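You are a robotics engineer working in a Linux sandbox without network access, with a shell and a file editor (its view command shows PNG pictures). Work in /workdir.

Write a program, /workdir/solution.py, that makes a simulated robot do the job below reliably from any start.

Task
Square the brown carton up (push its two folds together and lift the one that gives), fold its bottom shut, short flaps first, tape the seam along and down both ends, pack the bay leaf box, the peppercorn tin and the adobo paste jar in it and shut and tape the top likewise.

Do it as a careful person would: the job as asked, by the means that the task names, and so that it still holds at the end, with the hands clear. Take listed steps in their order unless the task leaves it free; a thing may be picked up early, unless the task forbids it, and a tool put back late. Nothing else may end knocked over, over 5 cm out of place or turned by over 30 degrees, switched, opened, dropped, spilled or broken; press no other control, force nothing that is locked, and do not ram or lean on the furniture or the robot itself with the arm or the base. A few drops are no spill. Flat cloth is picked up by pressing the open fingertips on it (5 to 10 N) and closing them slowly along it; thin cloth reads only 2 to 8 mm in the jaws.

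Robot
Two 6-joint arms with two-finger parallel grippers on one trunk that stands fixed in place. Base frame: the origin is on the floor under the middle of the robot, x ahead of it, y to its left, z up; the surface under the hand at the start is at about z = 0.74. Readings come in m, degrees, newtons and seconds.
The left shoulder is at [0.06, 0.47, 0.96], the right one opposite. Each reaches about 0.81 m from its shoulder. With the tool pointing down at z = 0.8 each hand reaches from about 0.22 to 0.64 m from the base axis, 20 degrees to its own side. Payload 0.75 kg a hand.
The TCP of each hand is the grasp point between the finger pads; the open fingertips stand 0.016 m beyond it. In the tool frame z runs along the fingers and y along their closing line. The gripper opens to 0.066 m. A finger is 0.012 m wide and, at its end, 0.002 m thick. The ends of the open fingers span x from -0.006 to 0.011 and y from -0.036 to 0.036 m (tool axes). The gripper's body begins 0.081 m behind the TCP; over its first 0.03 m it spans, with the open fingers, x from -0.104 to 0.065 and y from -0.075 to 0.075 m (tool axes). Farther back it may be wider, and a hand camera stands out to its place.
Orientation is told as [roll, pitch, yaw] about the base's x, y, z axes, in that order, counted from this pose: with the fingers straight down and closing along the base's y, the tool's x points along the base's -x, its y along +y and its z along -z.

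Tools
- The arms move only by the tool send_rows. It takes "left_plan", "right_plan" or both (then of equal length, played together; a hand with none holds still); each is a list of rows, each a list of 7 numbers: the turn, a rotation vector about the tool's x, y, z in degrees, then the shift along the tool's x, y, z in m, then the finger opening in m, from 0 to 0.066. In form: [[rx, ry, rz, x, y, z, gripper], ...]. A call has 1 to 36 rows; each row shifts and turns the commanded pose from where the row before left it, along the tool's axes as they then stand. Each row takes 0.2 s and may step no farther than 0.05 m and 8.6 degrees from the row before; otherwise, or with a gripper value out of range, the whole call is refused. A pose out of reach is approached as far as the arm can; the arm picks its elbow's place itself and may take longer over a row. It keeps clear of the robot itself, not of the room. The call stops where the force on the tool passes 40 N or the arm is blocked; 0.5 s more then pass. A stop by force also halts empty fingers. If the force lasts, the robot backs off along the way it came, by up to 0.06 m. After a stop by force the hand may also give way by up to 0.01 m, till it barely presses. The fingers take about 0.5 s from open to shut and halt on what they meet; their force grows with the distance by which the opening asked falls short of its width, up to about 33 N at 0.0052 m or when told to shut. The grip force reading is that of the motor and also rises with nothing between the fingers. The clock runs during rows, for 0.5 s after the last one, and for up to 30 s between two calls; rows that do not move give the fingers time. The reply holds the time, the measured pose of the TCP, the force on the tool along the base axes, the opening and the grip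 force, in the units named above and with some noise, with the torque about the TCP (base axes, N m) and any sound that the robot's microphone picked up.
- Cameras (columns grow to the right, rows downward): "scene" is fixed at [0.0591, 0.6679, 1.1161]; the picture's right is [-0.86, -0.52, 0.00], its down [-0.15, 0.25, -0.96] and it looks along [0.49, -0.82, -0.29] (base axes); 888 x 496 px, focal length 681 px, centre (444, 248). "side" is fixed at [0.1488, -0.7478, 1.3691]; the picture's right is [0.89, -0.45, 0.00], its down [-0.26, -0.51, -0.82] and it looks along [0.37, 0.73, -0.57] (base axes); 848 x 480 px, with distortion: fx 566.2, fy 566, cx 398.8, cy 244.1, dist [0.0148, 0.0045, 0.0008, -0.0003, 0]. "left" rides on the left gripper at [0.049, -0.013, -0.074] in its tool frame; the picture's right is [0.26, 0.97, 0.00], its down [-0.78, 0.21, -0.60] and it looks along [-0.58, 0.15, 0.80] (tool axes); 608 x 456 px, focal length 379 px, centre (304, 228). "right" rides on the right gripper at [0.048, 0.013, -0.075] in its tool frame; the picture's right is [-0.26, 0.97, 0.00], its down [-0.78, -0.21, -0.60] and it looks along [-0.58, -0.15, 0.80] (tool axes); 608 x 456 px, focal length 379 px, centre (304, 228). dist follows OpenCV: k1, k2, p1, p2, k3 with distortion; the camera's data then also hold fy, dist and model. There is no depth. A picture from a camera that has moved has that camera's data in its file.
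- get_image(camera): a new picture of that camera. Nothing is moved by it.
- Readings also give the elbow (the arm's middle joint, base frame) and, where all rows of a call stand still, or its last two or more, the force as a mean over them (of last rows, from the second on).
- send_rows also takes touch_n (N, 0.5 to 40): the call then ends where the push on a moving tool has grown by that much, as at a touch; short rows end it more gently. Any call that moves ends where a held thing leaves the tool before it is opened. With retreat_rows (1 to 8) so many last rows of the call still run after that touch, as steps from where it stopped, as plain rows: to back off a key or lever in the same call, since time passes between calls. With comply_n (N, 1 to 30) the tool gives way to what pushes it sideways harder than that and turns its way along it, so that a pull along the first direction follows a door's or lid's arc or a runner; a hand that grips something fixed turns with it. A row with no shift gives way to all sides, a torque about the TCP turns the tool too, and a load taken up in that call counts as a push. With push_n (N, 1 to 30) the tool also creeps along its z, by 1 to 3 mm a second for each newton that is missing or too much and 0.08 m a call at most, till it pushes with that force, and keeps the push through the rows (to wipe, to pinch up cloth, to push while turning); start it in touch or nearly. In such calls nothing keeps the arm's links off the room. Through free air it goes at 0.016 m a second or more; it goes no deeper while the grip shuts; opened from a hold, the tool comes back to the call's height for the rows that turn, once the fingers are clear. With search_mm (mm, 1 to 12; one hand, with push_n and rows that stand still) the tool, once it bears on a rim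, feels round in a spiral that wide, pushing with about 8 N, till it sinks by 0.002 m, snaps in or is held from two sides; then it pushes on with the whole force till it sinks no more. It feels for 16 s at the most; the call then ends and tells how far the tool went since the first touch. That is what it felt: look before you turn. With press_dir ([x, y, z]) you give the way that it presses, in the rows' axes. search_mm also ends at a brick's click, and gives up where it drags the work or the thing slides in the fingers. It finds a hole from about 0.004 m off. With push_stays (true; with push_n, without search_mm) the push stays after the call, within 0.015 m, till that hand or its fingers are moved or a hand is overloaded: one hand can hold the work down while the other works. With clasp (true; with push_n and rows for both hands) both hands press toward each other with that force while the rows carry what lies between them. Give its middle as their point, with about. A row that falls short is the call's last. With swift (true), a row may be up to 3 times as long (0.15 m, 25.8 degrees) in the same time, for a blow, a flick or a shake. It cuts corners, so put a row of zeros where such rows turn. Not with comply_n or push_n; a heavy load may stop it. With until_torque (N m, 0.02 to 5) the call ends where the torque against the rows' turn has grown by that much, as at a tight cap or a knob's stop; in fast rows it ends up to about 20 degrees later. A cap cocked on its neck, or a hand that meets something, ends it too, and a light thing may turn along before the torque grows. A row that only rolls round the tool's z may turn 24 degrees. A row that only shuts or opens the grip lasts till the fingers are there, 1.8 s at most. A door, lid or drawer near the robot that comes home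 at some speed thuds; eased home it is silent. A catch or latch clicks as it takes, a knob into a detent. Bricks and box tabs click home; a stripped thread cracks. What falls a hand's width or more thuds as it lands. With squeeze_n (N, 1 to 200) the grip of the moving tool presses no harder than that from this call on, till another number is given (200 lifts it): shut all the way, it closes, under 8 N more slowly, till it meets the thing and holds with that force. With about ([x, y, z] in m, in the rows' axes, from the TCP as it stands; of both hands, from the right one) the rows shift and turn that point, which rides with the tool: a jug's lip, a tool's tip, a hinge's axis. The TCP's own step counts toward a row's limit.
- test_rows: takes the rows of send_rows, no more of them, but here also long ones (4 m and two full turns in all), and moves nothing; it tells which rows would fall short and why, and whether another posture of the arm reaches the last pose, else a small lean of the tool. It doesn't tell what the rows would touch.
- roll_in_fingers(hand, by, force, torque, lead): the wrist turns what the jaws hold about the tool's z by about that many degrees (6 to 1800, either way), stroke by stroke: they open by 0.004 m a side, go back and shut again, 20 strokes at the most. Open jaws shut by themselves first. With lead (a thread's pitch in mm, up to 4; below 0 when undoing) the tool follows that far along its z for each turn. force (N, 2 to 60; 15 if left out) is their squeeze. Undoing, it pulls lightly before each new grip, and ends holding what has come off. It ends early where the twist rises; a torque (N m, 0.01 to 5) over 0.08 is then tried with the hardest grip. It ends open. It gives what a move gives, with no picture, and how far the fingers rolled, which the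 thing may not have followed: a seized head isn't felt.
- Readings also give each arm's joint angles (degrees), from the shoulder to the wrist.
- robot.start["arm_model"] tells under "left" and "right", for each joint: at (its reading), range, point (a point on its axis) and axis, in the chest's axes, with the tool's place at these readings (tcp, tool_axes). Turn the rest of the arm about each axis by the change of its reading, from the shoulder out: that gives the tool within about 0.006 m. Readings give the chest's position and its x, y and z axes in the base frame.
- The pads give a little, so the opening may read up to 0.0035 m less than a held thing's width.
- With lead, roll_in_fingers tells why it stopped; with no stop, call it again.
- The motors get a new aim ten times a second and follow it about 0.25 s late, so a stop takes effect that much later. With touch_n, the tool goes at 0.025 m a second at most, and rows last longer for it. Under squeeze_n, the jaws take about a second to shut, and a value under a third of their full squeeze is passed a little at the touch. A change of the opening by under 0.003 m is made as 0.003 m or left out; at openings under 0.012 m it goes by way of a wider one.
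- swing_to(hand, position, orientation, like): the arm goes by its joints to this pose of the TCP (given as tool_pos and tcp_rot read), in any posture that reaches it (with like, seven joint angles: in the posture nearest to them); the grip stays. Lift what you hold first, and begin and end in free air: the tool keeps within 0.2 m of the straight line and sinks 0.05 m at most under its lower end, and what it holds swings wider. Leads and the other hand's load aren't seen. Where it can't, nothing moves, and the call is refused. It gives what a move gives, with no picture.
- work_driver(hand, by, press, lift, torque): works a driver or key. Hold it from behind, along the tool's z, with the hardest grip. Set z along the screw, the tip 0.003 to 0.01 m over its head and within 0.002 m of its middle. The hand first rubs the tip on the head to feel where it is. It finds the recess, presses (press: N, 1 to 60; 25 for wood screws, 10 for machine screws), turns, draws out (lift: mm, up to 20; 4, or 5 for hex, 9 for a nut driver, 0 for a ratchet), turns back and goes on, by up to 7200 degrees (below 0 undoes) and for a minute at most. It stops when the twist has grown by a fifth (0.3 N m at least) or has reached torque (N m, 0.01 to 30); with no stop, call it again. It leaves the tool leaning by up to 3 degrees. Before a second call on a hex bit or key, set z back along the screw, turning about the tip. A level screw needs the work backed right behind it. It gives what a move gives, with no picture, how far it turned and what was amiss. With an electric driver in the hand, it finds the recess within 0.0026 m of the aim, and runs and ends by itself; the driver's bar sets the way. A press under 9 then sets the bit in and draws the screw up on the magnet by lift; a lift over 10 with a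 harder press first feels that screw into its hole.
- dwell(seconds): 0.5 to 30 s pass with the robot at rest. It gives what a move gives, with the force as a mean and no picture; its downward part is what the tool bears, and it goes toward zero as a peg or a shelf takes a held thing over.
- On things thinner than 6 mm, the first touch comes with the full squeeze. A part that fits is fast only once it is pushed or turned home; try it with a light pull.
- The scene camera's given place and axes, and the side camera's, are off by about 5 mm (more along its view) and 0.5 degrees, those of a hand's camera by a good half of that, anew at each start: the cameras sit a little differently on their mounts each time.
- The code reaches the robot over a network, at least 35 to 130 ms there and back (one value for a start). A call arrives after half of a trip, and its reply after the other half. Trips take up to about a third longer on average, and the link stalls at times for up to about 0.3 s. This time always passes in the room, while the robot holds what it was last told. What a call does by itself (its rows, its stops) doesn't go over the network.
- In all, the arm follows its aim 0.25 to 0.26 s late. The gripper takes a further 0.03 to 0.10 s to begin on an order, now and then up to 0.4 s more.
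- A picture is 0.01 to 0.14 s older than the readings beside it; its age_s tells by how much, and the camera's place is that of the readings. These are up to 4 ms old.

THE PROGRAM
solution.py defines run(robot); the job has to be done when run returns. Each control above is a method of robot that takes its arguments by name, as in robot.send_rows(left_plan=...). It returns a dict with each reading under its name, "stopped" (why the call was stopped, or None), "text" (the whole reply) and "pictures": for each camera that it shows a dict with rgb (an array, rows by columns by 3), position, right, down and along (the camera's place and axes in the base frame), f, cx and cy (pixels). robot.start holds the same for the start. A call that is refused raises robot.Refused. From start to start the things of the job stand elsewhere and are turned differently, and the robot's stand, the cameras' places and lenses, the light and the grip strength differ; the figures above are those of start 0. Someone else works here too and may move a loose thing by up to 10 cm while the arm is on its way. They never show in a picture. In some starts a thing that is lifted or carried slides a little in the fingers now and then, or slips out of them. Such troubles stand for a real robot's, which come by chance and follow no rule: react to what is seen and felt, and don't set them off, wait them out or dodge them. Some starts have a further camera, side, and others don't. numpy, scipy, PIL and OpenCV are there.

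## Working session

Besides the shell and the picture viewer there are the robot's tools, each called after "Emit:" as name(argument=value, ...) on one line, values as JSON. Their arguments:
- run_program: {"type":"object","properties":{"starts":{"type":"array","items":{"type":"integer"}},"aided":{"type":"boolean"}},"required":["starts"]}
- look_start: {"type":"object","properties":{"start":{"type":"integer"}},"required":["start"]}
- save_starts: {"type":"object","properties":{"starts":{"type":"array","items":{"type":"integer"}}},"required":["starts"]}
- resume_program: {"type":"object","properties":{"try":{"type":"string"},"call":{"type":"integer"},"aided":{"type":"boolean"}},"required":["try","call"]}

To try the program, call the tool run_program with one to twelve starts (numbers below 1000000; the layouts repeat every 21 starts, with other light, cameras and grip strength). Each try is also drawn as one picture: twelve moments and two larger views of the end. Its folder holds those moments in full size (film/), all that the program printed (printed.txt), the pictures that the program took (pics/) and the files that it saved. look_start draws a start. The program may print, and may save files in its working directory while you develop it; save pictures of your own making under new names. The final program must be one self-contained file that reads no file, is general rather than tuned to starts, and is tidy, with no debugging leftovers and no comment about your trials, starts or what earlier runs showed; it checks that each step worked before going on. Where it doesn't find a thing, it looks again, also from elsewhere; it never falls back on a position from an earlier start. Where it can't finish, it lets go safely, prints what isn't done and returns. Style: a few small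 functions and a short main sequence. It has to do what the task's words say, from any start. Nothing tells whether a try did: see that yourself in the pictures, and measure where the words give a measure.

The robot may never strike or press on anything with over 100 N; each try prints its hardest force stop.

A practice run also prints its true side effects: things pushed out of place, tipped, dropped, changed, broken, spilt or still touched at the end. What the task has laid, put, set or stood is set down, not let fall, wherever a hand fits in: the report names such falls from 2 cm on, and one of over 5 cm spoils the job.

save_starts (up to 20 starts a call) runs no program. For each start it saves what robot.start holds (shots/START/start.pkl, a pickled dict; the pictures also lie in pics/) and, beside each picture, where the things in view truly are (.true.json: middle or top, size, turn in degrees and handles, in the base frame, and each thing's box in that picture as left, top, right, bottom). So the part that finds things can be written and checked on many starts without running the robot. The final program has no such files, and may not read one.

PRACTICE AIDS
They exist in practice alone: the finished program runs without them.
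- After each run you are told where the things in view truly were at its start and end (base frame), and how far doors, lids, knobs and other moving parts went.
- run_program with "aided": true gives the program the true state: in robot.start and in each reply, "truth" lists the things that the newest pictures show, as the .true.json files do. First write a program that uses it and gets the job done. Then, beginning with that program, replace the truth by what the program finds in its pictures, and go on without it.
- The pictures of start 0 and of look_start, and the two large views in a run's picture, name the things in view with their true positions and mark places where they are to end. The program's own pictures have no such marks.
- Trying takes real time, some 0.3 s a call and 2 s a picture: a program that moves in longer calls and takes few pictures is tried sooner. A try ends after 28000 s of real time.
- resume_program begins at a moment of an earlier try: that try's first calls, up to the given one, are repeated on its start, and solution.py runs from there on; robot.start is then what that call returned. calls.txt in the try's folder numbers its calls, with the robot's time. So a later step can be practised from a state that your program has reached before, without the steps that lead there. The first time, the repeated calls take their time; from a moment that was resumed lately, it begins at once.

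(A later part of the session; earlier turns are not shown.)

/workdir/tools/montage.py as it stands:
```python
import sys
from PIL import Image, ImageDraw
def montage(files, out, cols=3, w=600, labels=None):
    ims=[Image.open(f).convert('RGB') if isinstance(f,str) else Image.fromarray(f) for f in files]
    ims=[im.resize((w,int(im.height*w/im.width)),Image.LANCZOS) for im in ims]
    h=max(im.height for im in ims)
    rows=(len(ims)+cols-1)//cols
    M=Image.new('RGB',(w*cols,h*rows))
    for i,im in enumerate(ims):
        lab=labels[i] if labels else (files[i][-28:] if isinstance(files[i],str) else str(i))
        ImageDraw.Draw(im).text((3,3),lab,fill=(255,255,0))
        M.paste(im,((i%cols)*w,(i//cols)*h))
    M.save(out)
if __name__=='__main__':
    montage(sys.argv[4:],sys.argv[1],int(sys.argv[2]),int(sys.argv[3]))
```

```bash
cd /workdir; grep -h MOVED runs/06[5-9]_*/log.txt | cut -c1-200 | head -40; grep -c MOVED runs/06[5-9]_*/log.txt | grep -v ':0'; ls runs | tail -30; cat tools/dry2.py | head -80; cat dry lq tm
```

```text
    MOVED bay leaf box [0.592, 0.153, 0.762] [0.606, 0.182, 0.762] -111.0 -103.0 0 calls 155 156
    MOVED adobo paste jar [0.446, 0.219, 0.764] [0.453, 0.229, 0.764] -115.0 -106.0 0 calls 155 156
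    MOVED pink tray [0.519, 0.186, 0.747] [0.53, 0.207, 0.747] -115.0 -106.0 0 calls 155 156
    MOVED bay leaf box [0.606, 0.182, 0.762] [0.618, 0.215, 0.762] -103.0 -106.0 0 calls 160 161
    MOVED peppercorn tin [0.53, 0.206, 0.764] [0.544, 0.243, 0.764] -107.0 -110.0 0 calls 160 161
    MOVED adobo paste jar [0.453, 0.229, 0.764] [0.468, 0.269, 0.764] -106.0 -110.0 0 calls 160 161
    MOVED pink tray [0.53, 0.207, 0.747] [0.544, 0.245, 0.747] -106.0 -110.0 0 calls 159 174
    MOVED bay leaf box [0.619, 0.216, 0.762] [0.634, 0.274, 0.762] -106.0 -105.0 0 calls 177 178
    MOVED adobo paste jar [0.468, 0.269, 0.764] [0.482, 0.324, 0.764] -109.0 -108.0 0 calls 177 178
    MOVED pink tray [0.544, 0.245, 0.747] [0.56, 0.304, 0.747] -110.0 -108.0 0 calls 177 178
    MOVED brown carton [0.508, 0.147, 0.75] [0.511, 0.157, 0.75] -110.0 -110.0 4 calls 182 183
    MOVED brown carton [0.511, 0.157, 0.75] [0.518, 0.172, 0.751] -110.0 -108.0 5 calls 183 184
    MOVED bay leaf box [0.636, 0.277, 0.762] [0.642, 0.294, 0.762] -106.0 -109.0 0 calls 183 184
    MOVED bay leaf box [0.642, 0.295, 0.762] [0.649, 0.332, 0.768] -109.0 -105.0 8 calls 199 200
    MOVED pink tray [0.56, 0.304, 0.747] [0.564, 0.315, 0.747] -108.0 -105.0 0 calls 199 200
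    MOVED bay leaf box [0.65, 0.334, 0.773] [0.649, 0.331, 0.762] -105.0 -105.0 0 calls 204 205
    MOVED adobo paste jar [0.506, 0.196, 0.764] [0.511, 0.235, 0.764] -167.0 -159.0 0 calls 72 73
    MOVED pink tray [0.523, 0.117, 0.747] [0.54, 0.161, 0.747] -167.0 -159.0 0 calls 45 73
    MOVED peppercorn tin [0.54, 0.161, 0.764] [0.562, 0.204, 0.764] -159.0 -153.0 0 calls 73 74
    MOVED adobo paste jar [0.511, 0.235, 0.764] [0.527, 0.275, 0.764] -159.0 -153.0 0 calls 73 74
    MOVED pink tray [0.54, 0.161, 0.747] [0.563, 0.204, 0.747] -159.0 -153.0 0 calls 73 74
    MOVED peppercorn tin [0.505, 0.14, 0.764] [0.51, 0.157, 0.764] -153.0 -149.0 0 calls 95 96
    MOVED adobo paste jar [0.468, 0.211, 0.764] [0.469, 0.226, 0.764] -153.0 -149.0 0 calls 95 96
    MOVED pink tray [0.505, 0.14, 0.747] [0.51, 0.157, 0.747] -153.0 -149.0 0 calls 45 97
    MOVED bay leaf box [0.555, 0.094, 0.762] [0.56, 0.102, 0.762] -144.0 -141.0 0 calls 190 191
    MOVED peppercorn tin [0.512, 0.161, 0.764] [0.515, 0.168, 0.764] -148.0 -145.0 0 calls 190 191
    MOVED pink tray [0.512, 0.162, 0.747] [0.516, 0.17, 0.747] -148.0 -145.0 0 calls 190 208
    MOVED bay leaf box [0.562, 0.104, 0.762] [0.576, 0.127, 0.762] -141.0 -134.0 0 calls 215 216
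    MOVED peppercorn tin [0.516, 0.17, 0.764] [0.522, 0.187, 0.764] -145.0 -138.0 0 calls 215 216
    MOVED adobo paste jar [0.469, 0.235, 0.764] [0.469, 0.247, 0.764] -144.0 -138.0 0 calls 215 216
    MOVED bay leaf box [0.576, 0.127, 0.762] [0.582, 0.131, 0.762] -134.0 -132.0 0 calls 216 217
    MOVED bay leaf box [0.371, 0.211, 0.762] [0.399, 0.31, 0.762] 16.0 10.0 0 calls 107 108
    MOVED peppercorn tin [0.387, 0.133, 0.764] [0.407, 0.23, 0.764] 12.0 6.0 0 calls 107 108
    MOVED adobo paste jar [0.403, 0.055, 0.764] [0.416, 0.151, 0.764] 12.0 6.0 0 calls 107 108
    MOVED pink tray [0.387, 0.133, 0.747] [0.408, 0.232, 0.747] 12.0 6.0 0 calls 107 110
    MOVED brown carton [0.423, -0.038, 0.742] [0.414, -0.088, 0.742] -91.0 -93.0 0 calls 38 101
    MOVED leaflet [0.622, -0.264, 0.873] [0.635, -0.264, 0.873] -80.0 -83.0 0 calls 124 125
    MOVED bay leaf box [0.671, 0.123, 0.762] [0.674, 0.131, 0.762] -72.0 -76.0 0 calls 126 127
    MOVED peppercorn tin [0.593, 0.104, 0.764] [0.596, 0.117, 0.764] -76.0 -80.0 0 calls 126 127
    MOVED adobo paste jar [0.515, 0.085, 0.764] [0.517, 0.102, 0.764] -76.0 -80.0 0 calls 126 127
runs/067_start42/log.txt:16
runs/067_start43/log.txt:5
runs/067_start46/log.txt:10
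runs/067_start50/log.txt:4
runs/067_start52/log.txt:1
runs/067_start58/log.txt:1
runs/067_start61/log.txt:4
runs/068_start187/log.txt:2
runs/068_start232/log.txt:4
runs/069_start320/log.txt:1
runs/069_start323/log.txt:1
runs/069_start326/log.txt:1
runs/069_start327/log.txt:5
runs/069_start329/log.txt:1
runs/069_start332/log.txt:2
067_start52
067_start53
067_start56
067_start58
067_start59
067_start61
068_start107
068_start130
068_start147
068_start187
068_start195
068_start232
068_start241
068_start263
068_start283
068_start300
068_start65
068_start74
069_start316
069_start318
069_start320
069_start322
069_start323
069_start324
069_start326
069_start327
069_start329
069_start331
069_start332
069_start335
# kinematic dry run of the whole job with vision stubbed: unreachable poses, tight spans, near misses of swings
import sys,os,pickle,types,traceback
exec(open('/workdir/tools/plans.py').read().split("if __name__=='__main__':\n  for")[0])
os.makedirs('/tmp/dry',exist_ok=True); os.chdir('/tmp/dry')
VERB=len(sys.argv)>2; NOTES=[]
say=(lambda *a: print(*a) if str(a[0]).startswith(('    route',)) else None) if VERB else (lambda *a:None)
show=told=lambda *a:None
class Fake:
    Refused=Exception
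    def __init__(s): s.start=pickle.load(open('/workdir/shots/0/start.pkl','rb')); s.t=0; s.n=0
    def rep(s):
        r=dict(s.start,stopped=None,text='',t=s.t,pictures={},heard='rip'); s.n+=1
        for a in rig.arms:
            p,R=forward(a.side,a.target); h=a.side
            r[h+'_tool_pos']=p; r[h+'_tcp_rot']=Rotation.from_matrix(R@DOWN).as_euler('xyz',degrees=True); r[h+'_joint angles']=np.insert(np.degrees(a.target*JOINT_SIGNS[h]),2,0); r[h+'_opening']=a.grip or (0.05 if STEP.startswith('pack') else 0.022)
        return r
    def send_rows(s,**kw): s.t+=0.5+0.2*len(kw.get('left_plan') or kw['right_plan']); return s.rep()
    def dwell(s,seconds): return s.rep()
Rig.look=lambda s,a: types.SimpleNamespace(arm=a)
def calibrate(rig):
    park(rig, rig.left); view_from(rig, rig.right, (0.3, -.24, 1.17), V(.42,-.24,TABLE), 90)
    for arm in (rig.right, rig.left):
        for eye, roll in CALIBRATION_VIEWS[arm.side]: view_from(rig, arm, eye, FLAT0.at(.07,0), roll)
        park(rig, arm)
    return FLAT0,[]
def find(views,kind,middle,size):
    if kind is FLAT: return job.carton.site.moved(u=.075)
    return job.room.site(kind) if kind.name in job.room.things else ROOM.site(kind)
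refit=lambda views,kind,rough: rough
bare_depth=lambda v,m: ROOM.back
fit_carton=lambda views,g:(1 if g is job.guesses[0] else 0,1,g)
tape_gaps=lambda *a:[0,0]
_so=spring_open
def spring_open(rig,flat):
    rig.go(None, at_right_fold(flat, 0, -4 * Z, gap=0.023, lift=-0.009), 0.004); rig.go(None, at_right_fold(flat,0)); rig.go(*squeezing(flat,0)); rig.go(*squeezing(flat,16)); return 0,24
oldmove=Rig.move
def move(rig,left=None,right=None,**o):
    fr=sys._getframe(1); travel=fr.f_code.co_name=='travel'
    while fr.f_code.co_name in('travel','go','one','send','view_from','park','follow','settle','hover_over'): fr=fr.f_back
    where=f'{STEP}:{fr.f_code.co_name}:{fr.f_lineno}'; clouds=[]
    for a,path in ((rig.left,left),(rig.right,right)):
        if not path: clouds.append([a.goal[0]+np.vstack([HAND_POINTS,*finger_points(a.grip)])@a.goal[1].T]); continue
        q=a.target; Q=[q]; W=[]; C=[]
        for k in path:
            q1=inverse(a.side,k[0],k[1],q)
            if q1 is None: print('   unreachable',where,a.side,k[0],'span',np.linalg.norm(k[0]-k[1][:,2]*HAND-SHOULDER[a.side]).round(3)); break
            q=q1; Q.append(q); W.append(k[0]-k[1][:,2]*HAND); C.append(k[0]+np.vstack([HAND_POINTS,*finger_points(k[2])])@k[1].T)
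        clouds.append(C)
        if not W: continue
        Q=np.degrees(Q); W=np.array(W); span=np.linalg.norm(W-SHOULDER[a.side],axis=1); n=[]
        if span.max()>.583: n.append('span %.3f'%span.max())
        if span.min()<.19: n.append('span %.3f'%span.min())
        if W[:,0].min()<.135 and W[W[:,0].argmin(),2]<1.03: n.append('wrist %s'%W[W[:,0].argmin()].round(2))
        if np.abs(np.diff(Q,axis=0)).max()>15: n.append('jump %.0f'%np.abs(np.diff(Q,axis=0)).max())
        if not travel and np.abs(Q[:,4]).min()<12: n.append('j5 %.0f'%np.abs(Q[:,4]).min())
        if hasattr(job,'carton'):
            r=Room(0,0); r.things={k:v for k,v in job.room.things.items() if k!='carton' and not (k=='tape gun' and 'gun' in fr.f_code.co_name) and not(STEP.startswith('pack') and fr.f_code.co_name in('pick','put_down','put_in') and k in('tray',fr.f_locals['kind'].name))}
            if travel and job.carton.skew<45:
                top={'lying':.157,'inverted':.177,'upright':.105}[job.carton.lie]+(0 if job.carton.lie=='lying' or job.carton.flaps==SHUT else .076)
                r.note(BOX._replace(hull=(END,.127 if job.carton.lie=='lying' else SIDE_WALL,0,top)),job.carton.site)
            for k,v in r.things.items():
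                one=Room(0,0); one.things={k:v}; g=one.gap(np.vstack(C))
                if g<(.015 if travel else .006): n.append('%s %.0f'%(k,g*1000))
        if n: NOTES.append(f'{where} {a.side[0]} '+' '.join(n))
    if all(clouds):
        g=min(np.linalg.norm(clouds[0][min(i,len(clouds[0])-1)][::3,None]-clouds[1][min(i,len(clouds[1])-1)][::3],axis=2).min() for i in range(0,max(map(len,clouds)),2))
        if g<(.012 if 'near_flap' in where else .03): NOTES.append(f'{where} hands %.0f'%(g*1000))
    return oldmove(rig,left,right,**o)
Rig.move=move
seen=set(); H=open('/workdir/dev/h2.py').read(); exec(H[H.index('def steps_of'):H.index('def run(robot)')])
for s in eval(sys.argv[1]):
    ROOM,FLAT0=true_room(s); robot=Fake(); rig=Rig(robot); job=Job(rig); NOTES.clear()
    todo=steps_of(job)
    try:
        for STEP,f in todo: f()
    except Exception as e: print('FAILED',STEP,[l.strip()[-45:] for l in traceback.format_exc().split('\n') if 'File' in l][-3:],e)
    new=[n for n in dict.fromkeys(NOTES) if n not in seen]; seen|=set(new)
    print('#',s,'t %.0f calls %d'%(robot.t,robot.n),'; '.join(new))
#!/bin/sh
cd /workdir; python3 tools/dry2.py "range(0,21,2)" $1 > /tmp/d0.txt 2>&1 & python3 tools/dry2.py "range(1,21,2)" $1 > /tmp/d1.txt 2>&1; wait; cat /tmp/d0.txt /tmp/d1.txt | cut -c1-600
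#!/bin/sh
# lq RUN pattern width maxlines : key lines of each start's log
cd /workdir; for d in runs/$1_start*; do echo "== ${d##*start}"; grep -E "$2" $d/log.txt | sed -e 's/ o0//g; s/ b [-0-9/]* t [-0-9/]* \([0-9]\)/ \1/' | cut -c1-${3:-130} | head -${4:-12}; done
#!/bin/sh
cd /workdir; for d in runs/$1_*; do s=$(stat -c %Y $d/solution.py); e=$(stat -c %Y $d/log.txt); echo ${d#runs/} $(date -d @$s +%H:%M:%S) $(date -d @$e +%H:%M:%S) $((e-s))s $(tail -1 $d/calls.txt); done
```

```bash
cd /workdir; cat tools/flapdata.py tools/lib.py tools/ed.py tools/plans.py; ls tools; grep -h CHECKPOINT -B1 runs/069_start331/log.txt | cut -c1-80
```

```text
import sys; sys.path.insert(0,'/workdir/tools')
from lib import *
def say(*a,**k): pass
def told(*a): pass
import lib; lib.say=say; lib.told=told; lib.FITS=[]
def carton_looks(run):
    """(calls, views, true carton) for each look at the erected carton"""
    out=[]; log=open(glob.glob(f'/workdir/runs/{run}')[0]+'/log.txt').read()
    vs=views_of(run); i=0
    while i<len(vs):
        c,v,T=vs[i]; group=[v]
        if i+1<len(vs) and vs[i+1][0]==c+1 and v.arm.side=='left': group.append(vs[i+1][1]); T=vs[i+1][2]; i+=1
        i+=1
        if 'left wall' not in T or T['left wall']['now']<80 or T['brown carton']['tilt']<80: continue
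        a,b=V(*T['left wall']['centre']),V(*T['right wall']['centre']); mid=(a+b)/2
        site=Site(V(*mid[:2],TABLE),bearing(b-a))
        p,R=group[-1].pose
        if np.linalg.norm(p-(mid+V(-0.05,-0.22,0.38)))>0.06: continue
        lie='inverted' if mid[2]>0.83 else 'upright'
        f=[T.get(n+(' bottom flap' if lie=='inverted' else ' top flap'),{}).get('now',-1) for n in('left','right','front','back')]
        out.append((c,group,site,lie,f))
    return out
import sys, pickle, json, glob, time
sys.path.insert(0,'/workdir/tools')
for _f in sorted(glob.glob('/workdir/src/[a-x]_*.py')): exec(compile(open(_f).read(),_f,'exec'))
np.set_printoptions(precision=4, suppress=True, linewidth=170)
from montage import montage
def layout(s):
    T={}
    for f in glob.glob(f'/workdir/shots/{s}/pics/*.true.json'):
        for t in json.load(open(f))['things']: T[t['name'].replace('brown carton ','')]=t
    i=T['inside']; B=turn(Z,i['yaw']); c=V(*i['top'][:2],TABLE)+B@V(0,0.0447,0)
    return T,c,i['yaw']
def rectify(view,o,ea,eb,ra,rb,res,grid=0.01,gamma=0.7):
    a=np.arange(ra[0],ra[1],res); b=np.arange(rb[1],rb[0],-res); A,B=np.meshgrid(a,b)
    u=view.pixels(o+A[...,None]*ea+B[...,None]*eb).astype(np.float32)
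    im=cv2.remap(view.rgb,u[...,0],u[...,1],cv2.INTER_CUBIC); im=(255*(np.clip(im,0,255)/255.)**gamma).astype(np.uint8)
    if grid:
        ov=im.copy()
        for k in range(int(np.ceil(ra[0]/grid)),int(ra[1]/grid)+1):
            x=int(round((k*grid-ra[0])/res)); cv2.line(ov,(x,0),(x,len(b)),(0,255,255) if k%5==0 else (0,90,255),1)
        for k in range(int(np.ceil(rb[0]/grid)),int(rb[1]/grid)+1):
            y=int(round((rb[1]-k*grid)/res)); cv2.line(ov,(0,y),(len(a),y),(0,255,255) if k%5==0 else (0,90,255),1)
        im=cv2.addWeighted(im,0.7,ov,0.3,0)
        for k in range(int(np.ceil(ra[0]/grid/5)),int(ra[1]/grid/5)+1): cv2.putText(im,str(int(round(k*5000*grid))),(int((k*5*grid-ra[0])/res),12),0,0.45,(255,255,0))
        for k in range(int(np.ceil(rb[0]/grid/5)),int(rb[1]/grid/5)+1): cv2.putText(im,str(int(round(k*5000*grid))),(0,int((rb[1]-k*5*grid)/res)),0,0.45,(255,255,0))
    return im
def loadpic(f):
    p=json.load(open(f.replace('.png','.json'))); p={k:np.array(v) if isinstance(v,list) else v for k,v in p.items()}; p['rgb']=cv2.imread(f)[...,::-1].copy(); return p
class FakeArm:
    def __init__(s,side,pic,errors,opening=OPEN,near=None):
        s.side=side; s.errors=errors; s.opening=opening; place,axes=mount(side)
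        R=np.column_stack([pic['right'],pic['down'],pic['along']])@axes.T; U,_,W=np.linalg.svd(R); R=U@W
        s.reading=near if near is not None else inverse(side,pic['position']-R@place,R)
def views_of(run, errors=None, upto=10**6):
    """Hand-camera views of a run: (call, View, truth so far)."""
    d=glob.glob(f'/workdir/runs/{run}')[0]; log=pickle.load(open(d+'/log.pkl','rb')); fs=[f for f in sorted(glob.glob(d+'/pics/*.png')) if '/000_' not in f]
    n=sum(e['name']=='get_image' for e in log); fs=fs[len(fs)-n:]; k=0; T={}; out=[]
    if errors is None and glob.glob(d+'/ck_*.pkl'): errors={s:a['errors'] for s,a in pickle.load(open(glob.glob(d+'/ck_*.pkl')[0],'rb'))['arms'].items()}
    for e in log:
        for t in e['rep'].get('truth',[]): T[t['name'].replace('brown carton ','')]=dict(t,call=e['call'])
        if e['name']=='get_image':
            side=e['kw']['camera']; f=fs[k]; k+=1
            if side not in('left','right') or e['call']>upto: continue
            assert side in f,(f,side)
            A=Arm.__new__(Arm); A.__dict__.update(e['arms'][side]); A.errors=errors[side] if errors else A.errors
            v=View(A,loadpic(f)); v.file=f; out.append((e['call'],v,dict(T)))
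    return out
def sub(f,a,b,n=1):
    f='/workdir/'+f; s=open(f).read(); assert a in s,(f,a); open(f,'w').write(s.replace(a,b) if n==0 else s.replace(a,b,n))
def between(f,a,b,new):
    f='/workdir/'+f; s=open(f).read(); i=s.index(a); j=s.index(b,i) if b else len(s); open(f,'w').write(s[:i]+new+s[j:])
exec(open('/workdir/tools/plotlay.py').read().split("if __name__")[0])
say=lambda *a: print(*a[1:],end=' |')
def true_room(s):
    T,c,yaw=things(s); flat=Site(c,yaw); P=flat.points(FLAT_RIM); S=lambda t: Site(V(*t['centre'][:2],TABLE),t['yaw'])
    back=P[:,0].max()+.02
    if 'leaflet' in T: L=S(T['leaflet']); back=max(back,L.at(0,-.0965)[0]-.005-abs(cosd(L.yaw))*.1)
    room=Room(min(.29,P[:,0].min()),back)
    for k in (BAY,TIN,JAR): room.note(k,S(T[k.name]))
    room.note(TRAY,S(T.get('pink tray',T['peppercorn tin'])))
    room.note(GUN,S(T['red tape gun']) if 'red tape gun' in T else Site(flat.at(.26,0)-Y*.13,0))
    return room,flat
if __name__=='__main__':
  for s in range(21):
    room,flat=true_room(s); t=time.time(); print('\n#',s,'back %.2f'%room.back,end=' ')
    sq=squaring_site(room,flat); a=closing_site(room,'inverted',[GUN]); a=landing_site(room,UPEND,a,0); tu=turning_site(room,.152); print('\n     ',end=''); ly=lying_site(room); b=closing_site(room,'upright',[GUN,BAY,TIN,JAR]); b=landing_site(room,STAND_UP,b,.07)
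    print('gun',room.site(GUN).place[:2].round(2),end=' '); parking_site(room,room.site(GUN),sq,[(sq,UPEND,False),(a,UPEND,True),(ly,STAND_UP,False),(b,STAND_UP,True)])
  print('t %.1f'%(time.time()-t))
calib1.py
calib2.py
calib3.py
calib4.py
clasp.py
common.py
crop.py
dry.py
dry2.py
dryf.sh
dryx.py
ed.py
flapdata.py
flex.py
flex2.py
flex3.py
gunreach.py
lagfit.py
lagfit2.py
layouts.py
lib.py
montage.py
pickviews.py
plans.py
plotlay.py
roller.py
servo1.py
stiff.py
truth.py
      saw adobo paste jar [0.354 0.163] -180.0 err [2 2]   share 0.81 views 2
CHECKPOINT survey 48
--
    site [ 0.34  -0.594] 9 cost 0.1 {} 
CHECKPOINT plan 48
--
      saw carton [ 0.342 -0.164] -97.4 err [4 1] 0.0   w 90.1 | lyi/-97/-0.2/-1/
CHECKPOINT square 139
--
      saw carton [ 0.391 -0.183] -100.4 err [6 2] 0.1   w 93.7 | inv/-99/-4.4/1/
CHECKPOINT upend 157
--
    tape gaps [np.float64(0.0), np.float64(0.032)]
CHECKPOINT b_tape1 382
```

```bash
cd /workdir; grep MOVED runs/06[89]_*/log.txt | cut -c6-200; ./tm 069; grep -n -E "CHECKPOINT|TROUBLE|FAILED" runs/069_start331/log.txt | cut -c1-150; cat runs/069_start331/calls.txt | awk 'NR%25==0' | cut -c1-60
```

```text
068_start187/log.txt:    MOVED peppercorn tin [0.595, 0.105, 0.764] [0.598, 0.112, 0.764] -76.0 -77.0 0 calls 67 68
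068_start187/log.txt:    MOVED adobo paste jar [0.518, 0.085, 0.764] [0.52, 0.094, 0.764] -76.0 -77.0 0 calls 67 68
068_start232/log.txt:    MOVED bay leaf box [0.541, 0.039, 0.762] [0.545, 0.051, 0.762] -163.0 -163.0 0 calls 135 136
068_start232/log.txt:    MOVED peppercorn tin [0.523, 0.117, 0.764] [0.527, 0.129, 0.764] -167.0 -167.0 0 calls 135 136
068_start232/log.txt:    MOVED adobo paste jar [0.506, 0.196, 0.764] [0.51, 0.207, 0.764] -167.0 -167.0 0 calls 135 136
068_start232/log.txt:    MOVED pink tray [0.523, 0.117, 0.747] [0.528, 0.13, 0.747] -167.0 -167.0 0 calls 135 138
069_start320/log.txt:    MOVED brown carton [0.338, -0.145, 0.742] [0.384, -0.121, 0.742] -60.0 -96.0 0 calls 80 81
069_start323/log.txt:    MOVED brown carton [0.39, -0.18, 0.742] [0.378, -0.177, 0.742] -91.0 -81.0 0 calls 87 88
069_start326/log.txt:    MOVED brown carton [0.421, -0.11, 0.742] [0.403, -0.104, 0.742] -107.0 -87.0 0 calls 74 75
069_start327/log.txt:    MOVED brown carton [0.399, -0.151, 0.742] [0.387, -0.148, 0.742] -104.0 -86.0 0 calls 93 94
069_start327/log.txt:    MOVED bay leaf box [0.56, 0.159, 0.762] [0.562, 0.165, 0.762] -58.0 -59.0 0 calls 141 142
069_start327/log.txt:    MOVED peppercorn tin [0.489, 0.121, 0.764] [0.491, 0.129, 0.764] -62.0 -63.0 0 calls 141 142
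069_start327/log.txt:    MOVED adobo paste jar [0.419, 0.083, 0.764] [0.42, 0.093, 0.764] -62.0 -63.0 0 calls 141 142
069_start327/log.txt:    MOVED pink tray [0.489, 0.121, 0.747] [0.491, 0.129, 0.747] -62.0 -63.0 0 calls 141 142
069_start329/log.txt:    MOVED brown carton [0.379, -0.213, 0.742] [0.4, -0.2, 0.742] -72.0 -88.0 0 calls 90 91
069_start332/log.txt:    MOVED leaflet [0.652, -0.249, 0.873] [0.666, -0.248, 0.873] -88.0 -86.0 0 calls 86 87
069_start332/log.txt:    MOVED brown carton [0.411, -0.179, 0.742] [0.417, -0.174, 0.742] -87.0 -94.0 0 calls 91 92
069_start316 23:52:40 00:41:27 2927s 333 624.6 s get_image
069_start318 23:51:51 00:32:23 2432s 254 473.8 s send_rows
069_start320 23:53:37 00:43:59 3022s 354 649.6 s get_image
069_start322 23:52:45 00:05:56 791s 120 215.9 s send_rows
069_start323 23:53:36 00:31:26 2270s 277 493.0 s send_rows
069_start324 23:51:53 00:35:31 2618s 286 509.5 s send_rows
069_start326 23:53:42 00:41:19 2857s 357 609.9 s send_rows
069_start327 23:51:52 00:43:17 3085s 336 594.2 s get_image
069_start329 23:53:43 00:54:19 3636s 474 823.7 s get_image
069_start331 23:52:40 01:10:13 4653s 636 1100.5 s get_image
069_start332 23:52:44 00:45:15 3151s 354 627.5 s get_image
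069_start335 23:51:54 00:32:19 2425s 254 457.8 s send_rows
11:CHECKPOINT survey 48
20:CHECKPOINT plan 48
36:TROUBLE the folds did not give @ ['square_up', 'square', 'spring_open']
55:CHECKPOINT square 139
63:CHECKPOINT upend 157
109:TROUBLE the long flaps are not shut @ ['tape_end', 'shut']
145:TROUBLE the tape does not hold the flaps @ ['tape_end']
176:CHECKPOINT b_tape1 382
196:TROUBLE the carton could not be moved to its place @ ['turn_round', 'bring']
211:TROUBLE the carton could not be moved to its place @ ['turn_round', 'bring']
226:TROUBLE the carton could not be moved to its place @ ['turn_round', 'bring']
241:TROUBLE the carton could not be moved to its place @ ['turn_round', 'bring']
242:FAILED
25 57.4 s send_rows
50 91.9 s get_image
75 130.4 s send_rows
100 171.9 s send_rows
125 210.9 s send_rows
150 265.5 s send_rows
175 326.8 s get_image
200 355.3 s dwell
225 395.1 s send_rows
250 441.3 s send_rows
275 491.5 s get_image
300 524.2 s send_rows
325 570.0 s send_rows
350 611.3 s send_rows
375 660.9 s send_rows
400 702.8 s send_rows
425 755.4 s send_rows
450 798.8 s send_rows
475 838.0 s send_rows
500 878.0 s send_rows
525 919.1 s send_rows
550 962.8 s send_rows
575 1004.3 s send_rows
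600 1040.5 s send_rows
625 1085.2 s send_rows
```

```bash
cd /workdir; python3 tools/plans.py 2>&1 | cut -c1-330; ./lq 069 'flat carton|site|swivelled|slid|TROUBLE' 150 16 | sed -n '/== 322/,/== 323/p'
```

```text
# 0 back 0.71 [ 0.4  -0.11] -95 cost 0.0 {} present 40.9 |[ 0.406 -0.185] -98 cost 0.0 {}  |[ 0.406 -0.185] -98 cost 0.0 {}  |[ 0.41 -0.18] -98 cost 0.0 {}  |
     [ 0.41 -0.18] -98 cost 0.0 {}  |[ 0.41 -0.18] -98 cost 0.0 {}  |[ 0.41 -0.18] -98 cost 0.0 {}  |gun [ 0.52 -0.54] [ 0.518 -0.635] 25 cost 1.0 {}  |
# 1 back 0.63 [ 0.4   -0.148] -95 cost 0.6 {} present 190.4 |[ 0.406 -0.185] -98 cost 0.0 {}  |[ 0.406 -0.185] -98 cost 0.0 {}  |[ 0.41 -0.18] -98 cost 0.0 {}  |
     [ 0.402 -0.185] -97 cost 0.1 {}  |[ 0.41 -0.18] -98 cost 0.0 {}  |[ 0.406 -0.202] -98 cost 0.2 {}  |gun [ 0.48 -0.64] [ 0.48 -0.66] 1 cost 0.0 {}  |
# 2 back 0.68 [ 0.4   -0.088] -90 cost 0.5 {} present 29.7 |[ 0.406 -0.185] -98 cost 0.0 {}  |[ 0.406 -0.185] -98 cost 0.0 {}  |[ 0.41 -0.18] -98 cost 0.0 {}  |
     [ 0.41 -0.18] -98 cost 0.0 {}  |[ 0.41 -0.18] -98 cost 0.0 {}  |[ 0.41 -0.18] -98 cost 0.0 {}  |gun [ 0.51 -0.5 ] [ 0.506 -0.652] 1 cost 2.5 {}  |
# 3 back 0.60 [ 0.378 -0.132] -86 cost 0.6 {} present 216.3 |[ 0.406 -0.185] -98 cost 0.0 {}  |[ 0.406 -0.185] -98 cost 0.0 {}  |[ 0.41 -0.18] -98 cost 0.0 {}  |
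     [ 0.409 -0.189] -99 cost 0.0 {}  |[ 0.41 -0.18] -98 cost 0.0 {}  |[ 0.402 -0.21 ] -97 cost 0.5 {}  |gun [ 0.42 -0.65] [ 0.418 -0.667] -10 cost 0.0 {}  |
# 4 back 0.68 [ 0.385 -0.13 ] -94 cost 0.3 {} present 210.4 |[ 0.406 -0.185] -98 cost 0.0 {}  |[ 0.406 -0.185] -98 cost 0.0 {}  |[ 0.41 -0.18] -98 cost 0.0 {}  |
     [ 0.406 -0.181] -98 cost 0.0 {}  |[ 0.41 -0.18] -98 cost 0.0 {}  |[ 0.406 -0.188] -98 cost 0.0 {}  |gun [ 0.53 -0.55] [ 0.527 -0.654] 1 cost 1.1 {}  |
# 5 back 0.60 [ 0.385 -0.148] -91 cost 2.6 {7: 1.5} present 23.5 |[ 0.406 -0.185] -98 cost 0.0 {}  |[ 0.406 -0.185] -98 cost 0.0 {}  |[ 0.41 -0.18] -98 cost 0.0 {}  |
     [ 0.406 -0.192] -98 cost 0.1 {}  |[ 0.41 -0.18] -98 cost 0.0 {}  |[ 0.395 -0.195] -98 cost 0.8 {}  |gun [ 0.49 -0.63] [ 0.487 -0.702] -20 cost 0.5 {}  |
# 6 back 0.58 [ 0.4   -0.094] -81 cost 0.9 {} present 1.4 |[ 0.406 -0.185] -98 cost 0.0 {}  |[ 0.406 -0.185] -98 cost 0.0 {}  |[ 0.41 -0.18] -98 cost 0.0 {}  |
     [ 0.41 -0.18] -98 cost 0.0 {}  |[ 0.41 -0.18] -98 cost 0.0 {}  |[ 0.41 -0.18] -98 cost 0.0 {}  |gun [ 0.42 -0.5 ] [ 0.425 -0.652] 1 cost 2.4 {}  |
# 7 back 0.67 [ 0.363 -0.125] -84 cost 2.5 {7: 1.5} present 1106.3 |[ 0.406 -0.185] -98 cost 0.0 {}  |[ 0.406 -0.185] -98 cost 0.0 {}  |[ 0.41 -0.18] -98 cost 0.0 {}  |
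     [ 0.41 -0.18] -98 cost 0.0 {}  |[ 0.41 -0.18] -98 cost 0.0 {}  |[ 0.399 -0.21 ] -96 cost 1.0 {}  |gun [ 0.44 -0.62] [ 0.447 -0.668] 25 cost 0.3 {}  |
# 8 back 0.63 [ 0.438 -0.151] -94 cost 10.4 {0: 0.9, 1: 1.9, 2: 4.8, 7: 1.5} present 14.7 |[ 0.406 -0.185] -98 cost 0.0 {}  |[ 0.406 -0.185] -98 cost 0.0 {}  |[ 0.41 -0.18] -98 cost 0.0 {}  |
     [ 0.41 -0.18] -98 cost 0.3 {}  |[ 0.41 -0.18] -98 cost 0.0 {}  |[ 0.451 -0.191] -102 cost 2.9 {0: 0.6}  |gun [ 0.46 -0.55] [ 0.456 -0.654] 0 cost 1.2 {}  |
# 9 back 0.65 [ 0.392 -0.201] -82 cost 7.3 {1: 2.0, 9: 0.8, 10: 0.8} present 131.0 |[ 0.387 -0.206] -101 cost 0.6 {}  |[ 0.387 -0.21 ] -101 cost 0.0 {}  |[ 0.395 -0.221] -97 cost 0.8 {}  |
     [ 0.402 -0.18 ] -98 cost 0.3 {}  |[ 0.399 -0.206] -100 cost 0.6 {}  |[ 0.38  -0.251] -96 cost 1.4 {}  |gun [ 0.45 -0.59] [ 0.454 -0.672] 6 cost 0.7 {}  |
# 10 back 0.64 [ 0.415 -0.042] -91 cost 2.3 {} present 2.6 |[ 0.406 -0.185] -98 cost 0.0 {}  |[ 0.406 -0.185] -98 cost 0.0 {}  |[ 0.41 -0.18] -98 cost 0.0 {}  |
     [ 0.41 -0.18] -98 cost 0.0 {}  |[ 0.41 -0.18] -98 cost 0.0 {}  |[ 0.41 -0.18] -98 cost 0.0 {}  |gun [ 0.46 -0.46] [ 0.452 -0.653] -7 cost 4.7 {3: 0.8}  |
# 11 back 0.66 [ 0.385 -0.17 ] -101 cost 1.8 {} present 247.6 |[ 0.406 -0.185] -98 cost 0.0 {}  |[ 0.406 -0.185] -98 cost 0.0 {}  |[ 0.41 -0.18] -98 cost 0.0 {}  |
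     [ 0.41 -0.18] -98 cost 0.0 {}  |[ 0.41 -0.18] -98 cost 0.0 {}  |[ 0.402 -0.21 ] -98 cost 0.4 {}  |gun [ 0.52 -0.66] [ 0.524 -0.656] 17 cost 0.0 {}  |
# 12 back 0.65 [ 0.385 -0.148] -79 cost 2.9 {7: 1.5} present 532.2 |[ 0.406 -0.185] -98 cost 0.0 {}  |[ 0.406 -0.185] -98 cost 0.0 {}  |[ 0.41 -0.18] -98 cost 0.0 {}  |
     [ 0.414 -0.191] -98 cost 0.1 {}  |[ 0.41 -0.18] -98 cost 0.0 {}  |[ 0.395 -0.199] -90 cost 1.8 {}  |gun [ 0.43 -0.61] [ 0.429 -0.666] -5 cost 0.3 {}  |
# 13 back 0.64 [ 0.366 -0.152] -101 cost 3.1 {7: 1.5} present 71.9 |[ 0.406 -0.185] -98 cost 0.0 {}  |[ 0.406 -0.185] -98 cost 0.0 {}  |[ 0.41 -0.18] -98 cost 0.0 {}  |
     [ 0.41  -0.178] -96 cost 0.0 {}  |[ 0.41 -0.18] -98 cost 0.0 {}  |[ 0.406 -0.195] -98 cost 0.4 {}  |gun [ 0.49 -0.54] [ 0.495 -0.651] 0 cost 1.4 {}  |
# 14 back 0.64 [ 0.389 -0.179] -103 cost 19.4 {0: 4.2, 1: 2.8, 2: 5.7, 7: 1.5, 10: 2.8} present 70.3 |[ 0.406 -0.185] -98 cost 0.0 {}  |[ 0.406 -0.185] -98 cost 0.0 {}  |[ 0.414 -0.18 ] -98 cost 0.0 {}  |
     [ 0.402 -0.214] -98 cost 0.5 {}  |[ 0.41  -0.181] -98 cost 0.0 {}  |[ 0.433 -0.241] -98 cost 3.2 {0: 0.7, 2: 0.7}  |gun [ 0.41 -0.55] [ 0.408 -0.703] 16 cost 2.4 {}  |
# 15 back 0.62 [ 0.396 -0.178] -87 cost 2.0 {} present 234.2 |[ 0.406 -0.185] -98 cost 0.0 {}  |[ 0.406 -0.185] -98 cost 0.0 {}  |[ 0.402 -0.195] -98 cost 0.1 {}  |
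     [ 0.399 -0.185] -97 cost 0.1 {}  |[ 0.41 -0.18] -98 cost 0.0 {}  |[ 0.395 -0.221] -98 cost 0.9 {}  |gun [ 0.48 -0.64] [ 0.478 -0.66 ] 0 cost 0.1 {}  |
# 16 back 0.50 [ 0.363 -0.166] -100 cost 2.0 {} present 3.2 |[ 0.402 -0.181] -98 cost 0.0 {}  |[ 0.402 -0.181] -98 cost 0.0 {}  |[ 0.365 -0.18 ] -98 cost 0.9 {}  |
     [ 0.365 -0.18 ] -95 cost 0.9 {}  |[ 0.399 -0.181] -101 cost 0.2 {}  |[ 0.395 -0.204] -101 cost 0.8 {}  |gun [ 0.33 -0.6 ] [ 0.331 -0.667] 9 cost 0.5 {}  |
# 17 back 0.55 [ 0.382 -0.184] -100 cost 10.9 {0: 0.7, 2: 6.0, 7: 1.5} present 28.9 |[ 0.406 -0.185] -98 cost 0.0 {}  |[ 0.406 -0.185] -98 cost 0.0 {}  |[ 0.406 -0.18 ] -98 cost 0.0 {}  |
     [ 0.402 -0.18 ] -97 cost 0.0 {}  |[ 0.41 -0.18] -98 cost 0.0 {}  |[ 0.448 -0.221] -98 cost 3.6 {0: 1.3, 2: 0.6}  |gun [ 0.35 -0.59] [ 0.346 -0.684] 15 cost 0.8 {}  |
# 18 back 0.63 [ 0.374 -0.136] -107 cost 2.5 {7: 1.5} present 16.3 |[ 0.406 -0.185] -98 cost 0.0 {}  |[ 0.406 -0.185] -98 cost 0.0 {}  |[ 0.41 -0.18] -98 cost 0.0 {}  |
     [ 0.41 -0.18] -98 cost 0.0 {}  |[ 0.41 -0.18] -98 cost 0.0 {}  |[ 0.41  -0.195] -98 cost 0.1 {}  |gun [ 0.47 -0.51] [ 0.466 -0.667] -11 cost 2.4 {}  |
# 19 back 0.69 [ 0.4   -0.155] -81 cost 1.3 {} present 59.6 |[ 0.406 -0.185] -98 cost 0.0 {}  |[ 0.406 -0.185] -98 cost 0.0 {}  |[ 0.41 -0.18] -98 cost 0.0 {}  |
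     [ 0.399 -0.188] -97 cost 0.1 {}  |[ 0.41 -0.18] -98 cost 0.0 {}  |[ 0.41  -0.184] -98 cost 0.2 {}  |gun [ 0.5  -0.63] [ 0.502 -0.654] 7 cost 0.1 {}  |
# 20 back 0.68 [ 0.4   -0.113] -95 cost 1.5 {7: 1.5} present 2.8 |[ 0.406 -0.185] -98 cost 0.0 {}  |[ 0.406 -0.185] -98 cost 0.0 {}  |[ 0.41 -0.18] -98 cost 0.0 {}  |
     [ 0.41 -0.18] -98 cost 0.0 {}  |[ 0.41 -0.18] -98 cost 0.0 {}  |[ 0.41 -0.18] -98 cost 0.0 {}  |gun [ 0.56 -0.59] [ 0.536 -0.691] -19 cost 2.3 {}  |t 1.7
== 322
    site [ 0.366 -0.135] -82 cost 2.7 {7: 1.5} present 1116.7
    site [ 0.406 -0.185] -98 cost 0.0 {} 
    site [ 0.41 -0.18] -98 cost 0.0 {} 
    site [ 0.406 -0.185] -98 cost 0.0 {} 
    site [ 0.41 -0.18] -98 cost 0.0 {} 
    site [ 0.41  -0.214] -98 cost 1.1 {} 
    site [ 0.441 -0.67 ] 24 cost 0.3 {} 
    site [ 0.441 -0.617] 24 cost 0.1 {} 
      saw flat carton [ 0.459 -0.269] -119.1 err [-4 -3] -0.1  share 0.79 views 2
    site [ 0.363 -0.131] -83 cost 2.6 {7: 1.5} present 1097.5
[58] slid t=126 l:e0/2/-1 F4/0/0 o66 r:e2/-4/0 F4/0/5 o66 w 2.0 416/-151/742 -127/0
      saw flat carton [ 0.366 -0.213] -127.2 err [-4 -3] -0.2  share 0.80 views 2
    site [ 0.359 -0.143] -85 cost 3.0 {7: 1.5} present 463.7
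[70] swivelled 42 t=145 l:e0/2/-1 F1/0/0 o66 r:e-29/75/128 F6/6/-4 J22/-23/-11/-4/34/23 w 2.0 415/-150/742 -127/0
      found flat carton 0.21
      saw flat carton [ 0.361 -0.211] -127.5 err [-9  0] -0.5  share 0.62 views 2
== 323
```

```bash
cd /workdir; cat tools/plotlay.py | head -40; cat tools/clasp.py; sed -n 176,215p runs/069_start331/log.txt | sed -e 's/ o0//g; s/ b [-0-9/]* t [-0-9/]* \([0-9]\)/ \1/' | cut -c1-170
```

```text
exec(open('/workdir/tools/lib.py').read())
def things(s):
    T,c,yaw=layout(s)
    for f in glob.glob('/workdir/runs/*/log.pkl'):
        if int(f.split('start')[1].split('/')[0].split('_')[0])%21==s:
            try: L=pickle.load(open(f,'rb'))
            except Exception: continue
            if isinstance(L,list) and L and isinstance(L[0],dict) and 'rep' in L[0]:
                for e in L[:30]:
                    for t in e['rep'].get('truth',[]): T.setdefault(t['name'].replace('brown carton ',''),t)
    return T,c,yaw
if __name__=='__main__':
  ims=[]
  for s in range(21):
    T,c,yaw=things(s); im=np.full((215,400,3),255,np.uint8); k=300
    P=lambda p:(int(200-(p[1]+0.1)*k),int(215-(p[0]-0.1)*k))
    def box(c,yaw,a,b,col):
        B=turn(Z,yaw); cv2.polylines(im,[np.array([P(V(*c[:2],0)+B@V(i*a/2,j*b/2,0)) for i,j in((1,1),(1,-1),(-1,-1),(-1,1))])],True,col,1)
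    for x in (.2,.3,.4,.5,.6,.7): cv2.line(im,P((x,1)),P((x,-1)),(225,225,225))
    for y in np.arange(-.7,.6,.1): cv2.line(im,P((0,y)),P((1,y)),(225,225,225) if abs(y)>.01 else (120,120,120))
    box(c+turn(Z,yaw)@V(.075,0,0),yaw,.37,.254,(0,90,160)); box(c,yaw,.22,.101,(0,90,160))
    for n,t in T.items():
        if 'centre' in t and 'size' in t and not n.endswith(('flap','wall','carton','inside')):
            box(t['centre'],t['yaw'],*t['size'][:2],(0,0,255) if 'gun' in n else (200,0,200) if 'tray' in n else (0,0,0))
    for y in (.47,-.47): cv2.circle(im,P((.06,y)),int(.59*k),(0,180,0))
    cv2.putText(im,str(s),(3,15),0,.55,(0,0,0)); cv2.rectangle(im,(0,0),(399,214),(0,0,0)); ims.append(im)
    print(s,[n for n in T if not n.endswith(('flap','wall','carton','inside')) and n not in('bay leaf box','peppercorn tin','adobo paste jar','pink tray','leaflet','red tape gun')], [n for n in ('pink tray','leaflet','red tape gun') if n not in T])
  ims+= [ims[0]*0+255]*3
  cv2.imwrite('/workdir/view/a.png',np.vstack([np.hstack(ims[i:i+4]) for i in range(0,24,4)]))
exec(open('/workdir/tools/lib.py').read())
for run,calls in [a.split(':') for a in sys.argv[1:]]:
    log=pickle.load(open(glob.glob(f'/workdir/runs/{run}')[0]+'/log.pkl','rb')); lo,hi=map(int,calls.split('-'))
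    for e in log:
        if lo<=e['call']<=hi:
            T={t['name'].replace('brown carton ',''):t for t in e['rep'].get('truth',[])}; out=[run,e['call']]
            for side in('left','right'):
                A=Arm.__new__(Arm); A.__dict__.update(e['arms'][side]); A.read(e['rep']); p,R=A.at; w=T.get(side+' wall')
                tip=p+R@V(0.003,0,0.016)
                out+=[side[0],(tip*1000).round().astype(int),'wall',w and (V(*w['centre'])*1000).astype(int),w and w['now'],'q',np.degrees(A.reading).round().astype(int)]
            print(*out)
CHECKPOINT b_tape1 382
    site [ 0.35 -0.18] -98 cost 1.4 {} 
[389] clasp t=682 l:e3/-0/-1 F-5/15/3 r:e2/-3/-0 F7/-10/-3 w 90.0 348/-233/866 -88/90
[390] turned t=686 l:e3/0/-2 F-3/13/3 r:e0/-1/1 F2/-9/-5 w 90.0 298/-140/869 -130/90
      saw carton [ 0.361 -0.188] -129.9 err [4 2] 0.5   w 90.0 | inv/-130/0.8/90/90/86/52 0.84 66.2k | inv/-88/0.8/90/90/86/52 0.84 66.2k
[401] clasp t=704 l:e-3/-2/0 F-10/16/3 r:e2/-1/1 F13/-5/-3 w 90.0 299/-141/866 -130/90
[402] turned t=710 l:e3/2/-1 F-2/15/4 r:e1/1/1 F2/-7/-6 w 90.0 381/-108/866 141/90
      saw carton [ 0.336 -0.167] -219.1 err [4 1] 0.4   w 90.0 | inv/-220/-0.7/90/90/127/89 0.93 68.3k | inv/-130/6.3/90/90/90/90 0.15 48.0k
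[412] clasp t=729 l:e-4/-2/1 F-7/9/2 r:e2/-2/1 F12/-5/-5 w 90.0 383/-110/866 140/90
[413] turned t=734 l:e3/2/1 F-6/15/4 r:e-1/0/1 F7/-8/-4 w 90.0 418/-188/866 81/90
      saw carton [ 0.346 -0.175] -278.5 err [4 1] 0.7   w 90.0 | inv/-279/1.0/90/90/88/89 0.85 65.9k | inv/-219/-0.6/90/90/90/90 0.15 42.6k
[424] clasp t=753 l:e5/1/-1 F-1/11/4 r:e-0/-1/-3 F-5/-8/3 w 90.0 418/-190/866 81/90
[425] turned t=755 l:e4/2/-2 F-5/16/3 r:e-0/-0/-1 F-9/-6/2 w 90.0 418/-189/866 80/90
      saw carton [ 0.346 -0.174] -279.4 err [4 2] 0.3   w 90.0 | inv/-279/1.0/90/90/88/88 0.90 66.0k | inv/-279/1.0/90/90/87/88 0.88 65.9k
[437] clasp t=776 l:e4/1/2 F-2/14/4 r:e5/-2/2 F-0/-10/-2 w 90.0 418/-189/866 80/90
[438] turned t=778 l:e3/1/2 F-6/16/3 r:e0/-1/-1 F-7/-6/2 w 90.0 418/-190/866 80/90
      saw carton [ 0.346 -0.175] -279.6 err [4 2] 0.7   w 90.0 | inv/-279/1.1/90/90/88/88 0.88 65.1k | inv/-279/1.1/90/90/88/88 0.87 65.1k
[450] clasp t=799 l:e5/-0/2 F-2/14/2 r:e4/-3/1 F-4/-8/2 w 90.0 418/-192/866 80/90
[451] turned t=801 l:e2/1/2 F-5/15/4 r:e-0/-2/1 F-8/-6/2 w 90.0 418/-191/866 80/90
      saw carton [ 0.346 -0.175] -279.9 err [4 2] 0.7   w 90.0 | inv/-279/1.1/90/90/89/89 0.89 65.0k | inv/-280/1.1/90/90/89/88 0.87 65.0k
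TROUBLE the carton could not be moved to its place @ ['turn_round', 'bring']
      saw carton [ 0.346 -0.175] -279.8 err [4 2] 0.7   w 90.0 | inv/-280/1.0/90/90/89/89 0.80 64.6k
    site [ 0.35 -0.18] -98 cost 1.4 {} 
[470] clasp t=827 l:e4/3/-1 F-1/12/1 r:e-0/0/-3 F-6/-11/1 w 90.0 418/-190/866 79/90
[471] turned t=829 l:e2/3/1 F-5/16/4 r:e-2/1/-1 F-8/-7/2 w 90.0 419/-188/866 79/90
      saw carton [ 0.347 -0.173] -280.2 err [4 1] 0.6   w 90.0 | inv/-279/1.0/90/90/88/88 0.88 65.8k | inv/-280/1.0/90/90/88/88 0.88 65.8k
[484] clasp t=850 l:e5/2/-1 F-3/14/2 r:e1/-1/-2 F-7/-9/2 w 90.0 418/-189/866 79/90
[485] turned t=852 l:e5/3/2 F-6/16/3 r:e-1/1/-1 F-9/-6/1 w 90.0 419/-188/866 79/90
      saw carton [ 0.347 -0.172] -280.6 err [4 1] 0.7   w 90.0 | inv/-279/1.1/90/90/53/89 0.84 64.4k | inv/-280/1.1/90/90/51/89 0.84 64.4k
[496] clasp t=872 l:e4/1/1 F-4/15/3 r:e0/-1/1 F-2/-10/-1 w 90.0 419/-189/866 79/90
[497] turned t=874 l:e4/2/2 F-5/16/3 r:e-3/0/-1 F-8/-7/1 w 90.0 419/-190/866 78/90
      saw carton [ 0.347 -0.173] -281.3 err [4 1] 0.8   w 90.0 | inv/-279/1.0/90/90/87/39 0.83 64.3k | inv/-281/1.2/90/90/48/89 0.89 64.6k
[510] clasp t=896 l:e6/0/0 F1/9/2 r:e4/-2/1 F-3/-9/-1 w 90.0 419/-191/866 78/90
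[511] turned t=898 l:e3/1/1 F-5/16/4 r:e0/-1/1 F-7/-6/2 w 90.0 419/-191/866 78/90
      saw carton [ 0.347 -0.174] -281.0 err [4 1] 0.6   w 90.0 | inv/-279/1.3/90/90/89/88 0.89 65.4k | inv/-281/1.3/90/90/89/88 0.88 65.4k
TROUBLE the carton could not be moved to its place @ ['turn_round', 'bring']
      saw carton [ 0.348 -0.174] -281.0 err [4 1] 0.6   w 90.0 | inv/-281/0.9/90/90/88/88 0.77 65.3k
    site [ 0.35 -0.18] -98 cost 1.4 {} 
[528] clasp t=922 l:e6/1/-1 F-4/15/1 r:e1/-1/-1 F-6/-9/2 w 90.0 419/-192/866 78/90
[529] turned t=924 l:e5/1/0 F-5/16/4 r:e-2/0/-2 F-9/-6/2 w 90.0 419/-190/866 78/90
```

```bash
cd /workdir; ls -d runs/*start10 | tail -8; for d in $(ls -d runs/*start10 | tail -8); do echo $d $(grep -h CHECKPOINT $d/log.txt 2>/dev/null | tr '\n' ' '); done; cat tools/montage.py | head -20
```

```text
runs/058_start10
runs/059_start10
runs/060_start10
runs/061_start10
runs/062_start10
runs/063_start10
runs/064_start10
runs/065_start10
runs/058_start10 CHECKPOINT b_spin 234 CHECKPOINT b_hold 240 CHECKPOINT b_gun2 250 CHECKPOINT b_tape2 268 CHECKPOINT b_down2 282
runs/059_start10 CHECKPOINT b_spin 235 CHECKPOINT b_hold 241 CHECKPOINT b_gun2 252 CHECKPOINT b_tape2 274 CHECKPOINT b_down2 286
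runs/060_start10
runs/061_start10
runs/062_start10 CHECKPOINT b_spin 249 CHECKPOINT b_hold 255 CHECKPOINT b_gun2 267 CHECKPOINT b_tape2 291 CHECKPOINT b_down2 305
runs/063_start10 CHECKPOINT b_spin 248 CHECKPOINT b_hold 253 CHECKPOINT b_gun2 265 CHECKPOINT b_tape2 284 CHECKPOINT b_down2 298 CHECKPOINT side 312 CHECKPOINT upright 327
runs/064_start10 CHECKPOINT t_short 349 CHECKPOINT t_near 395 CHECKPOINT t_held 429 CHECKPOINT t_gun 441 CHECKPOINT t_tape 458 CHECKPOINT t_down 472
runs/065_start10 CHECKPOINT survey 48 CHECKPOINT plan 70 CHECKPOINT square 113 CHECKPOINT upend 127
import sys
from PIL import Image, ImageDraw
def montage(files, out, cols=3, w=600, labels=None):
    ims=[Image.open(f).convert('RGB') if isinstance(f,str) else Image.fromarray(f) for f in files]
    ims=[im.resize((w,int(im.height*w/im.width)),Image.LANCZOS) for im in ims]
    h=max(im.height for im in ims)
    rows=(len(ims)+cols-1)//cols
    M=Image.new('RGB',(w*cols,h*rows))
    for i,im in enumerate(ims):
        lab=labels[i] if labels else (files[i][-28:] if isinstance(files[i],str) else str(i))
        ImageDraw.Draw(im).text((3,3),lab,fill=(255,255,0))
        M.paste(im,((i%cols)*w,(i//cols)*h))
    M.save(out)
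if __name__=='__main__':
    montage(sys.argv[4:],sys.argv[1],int(sys.argv[2]),int(sys.argv[3]))
```

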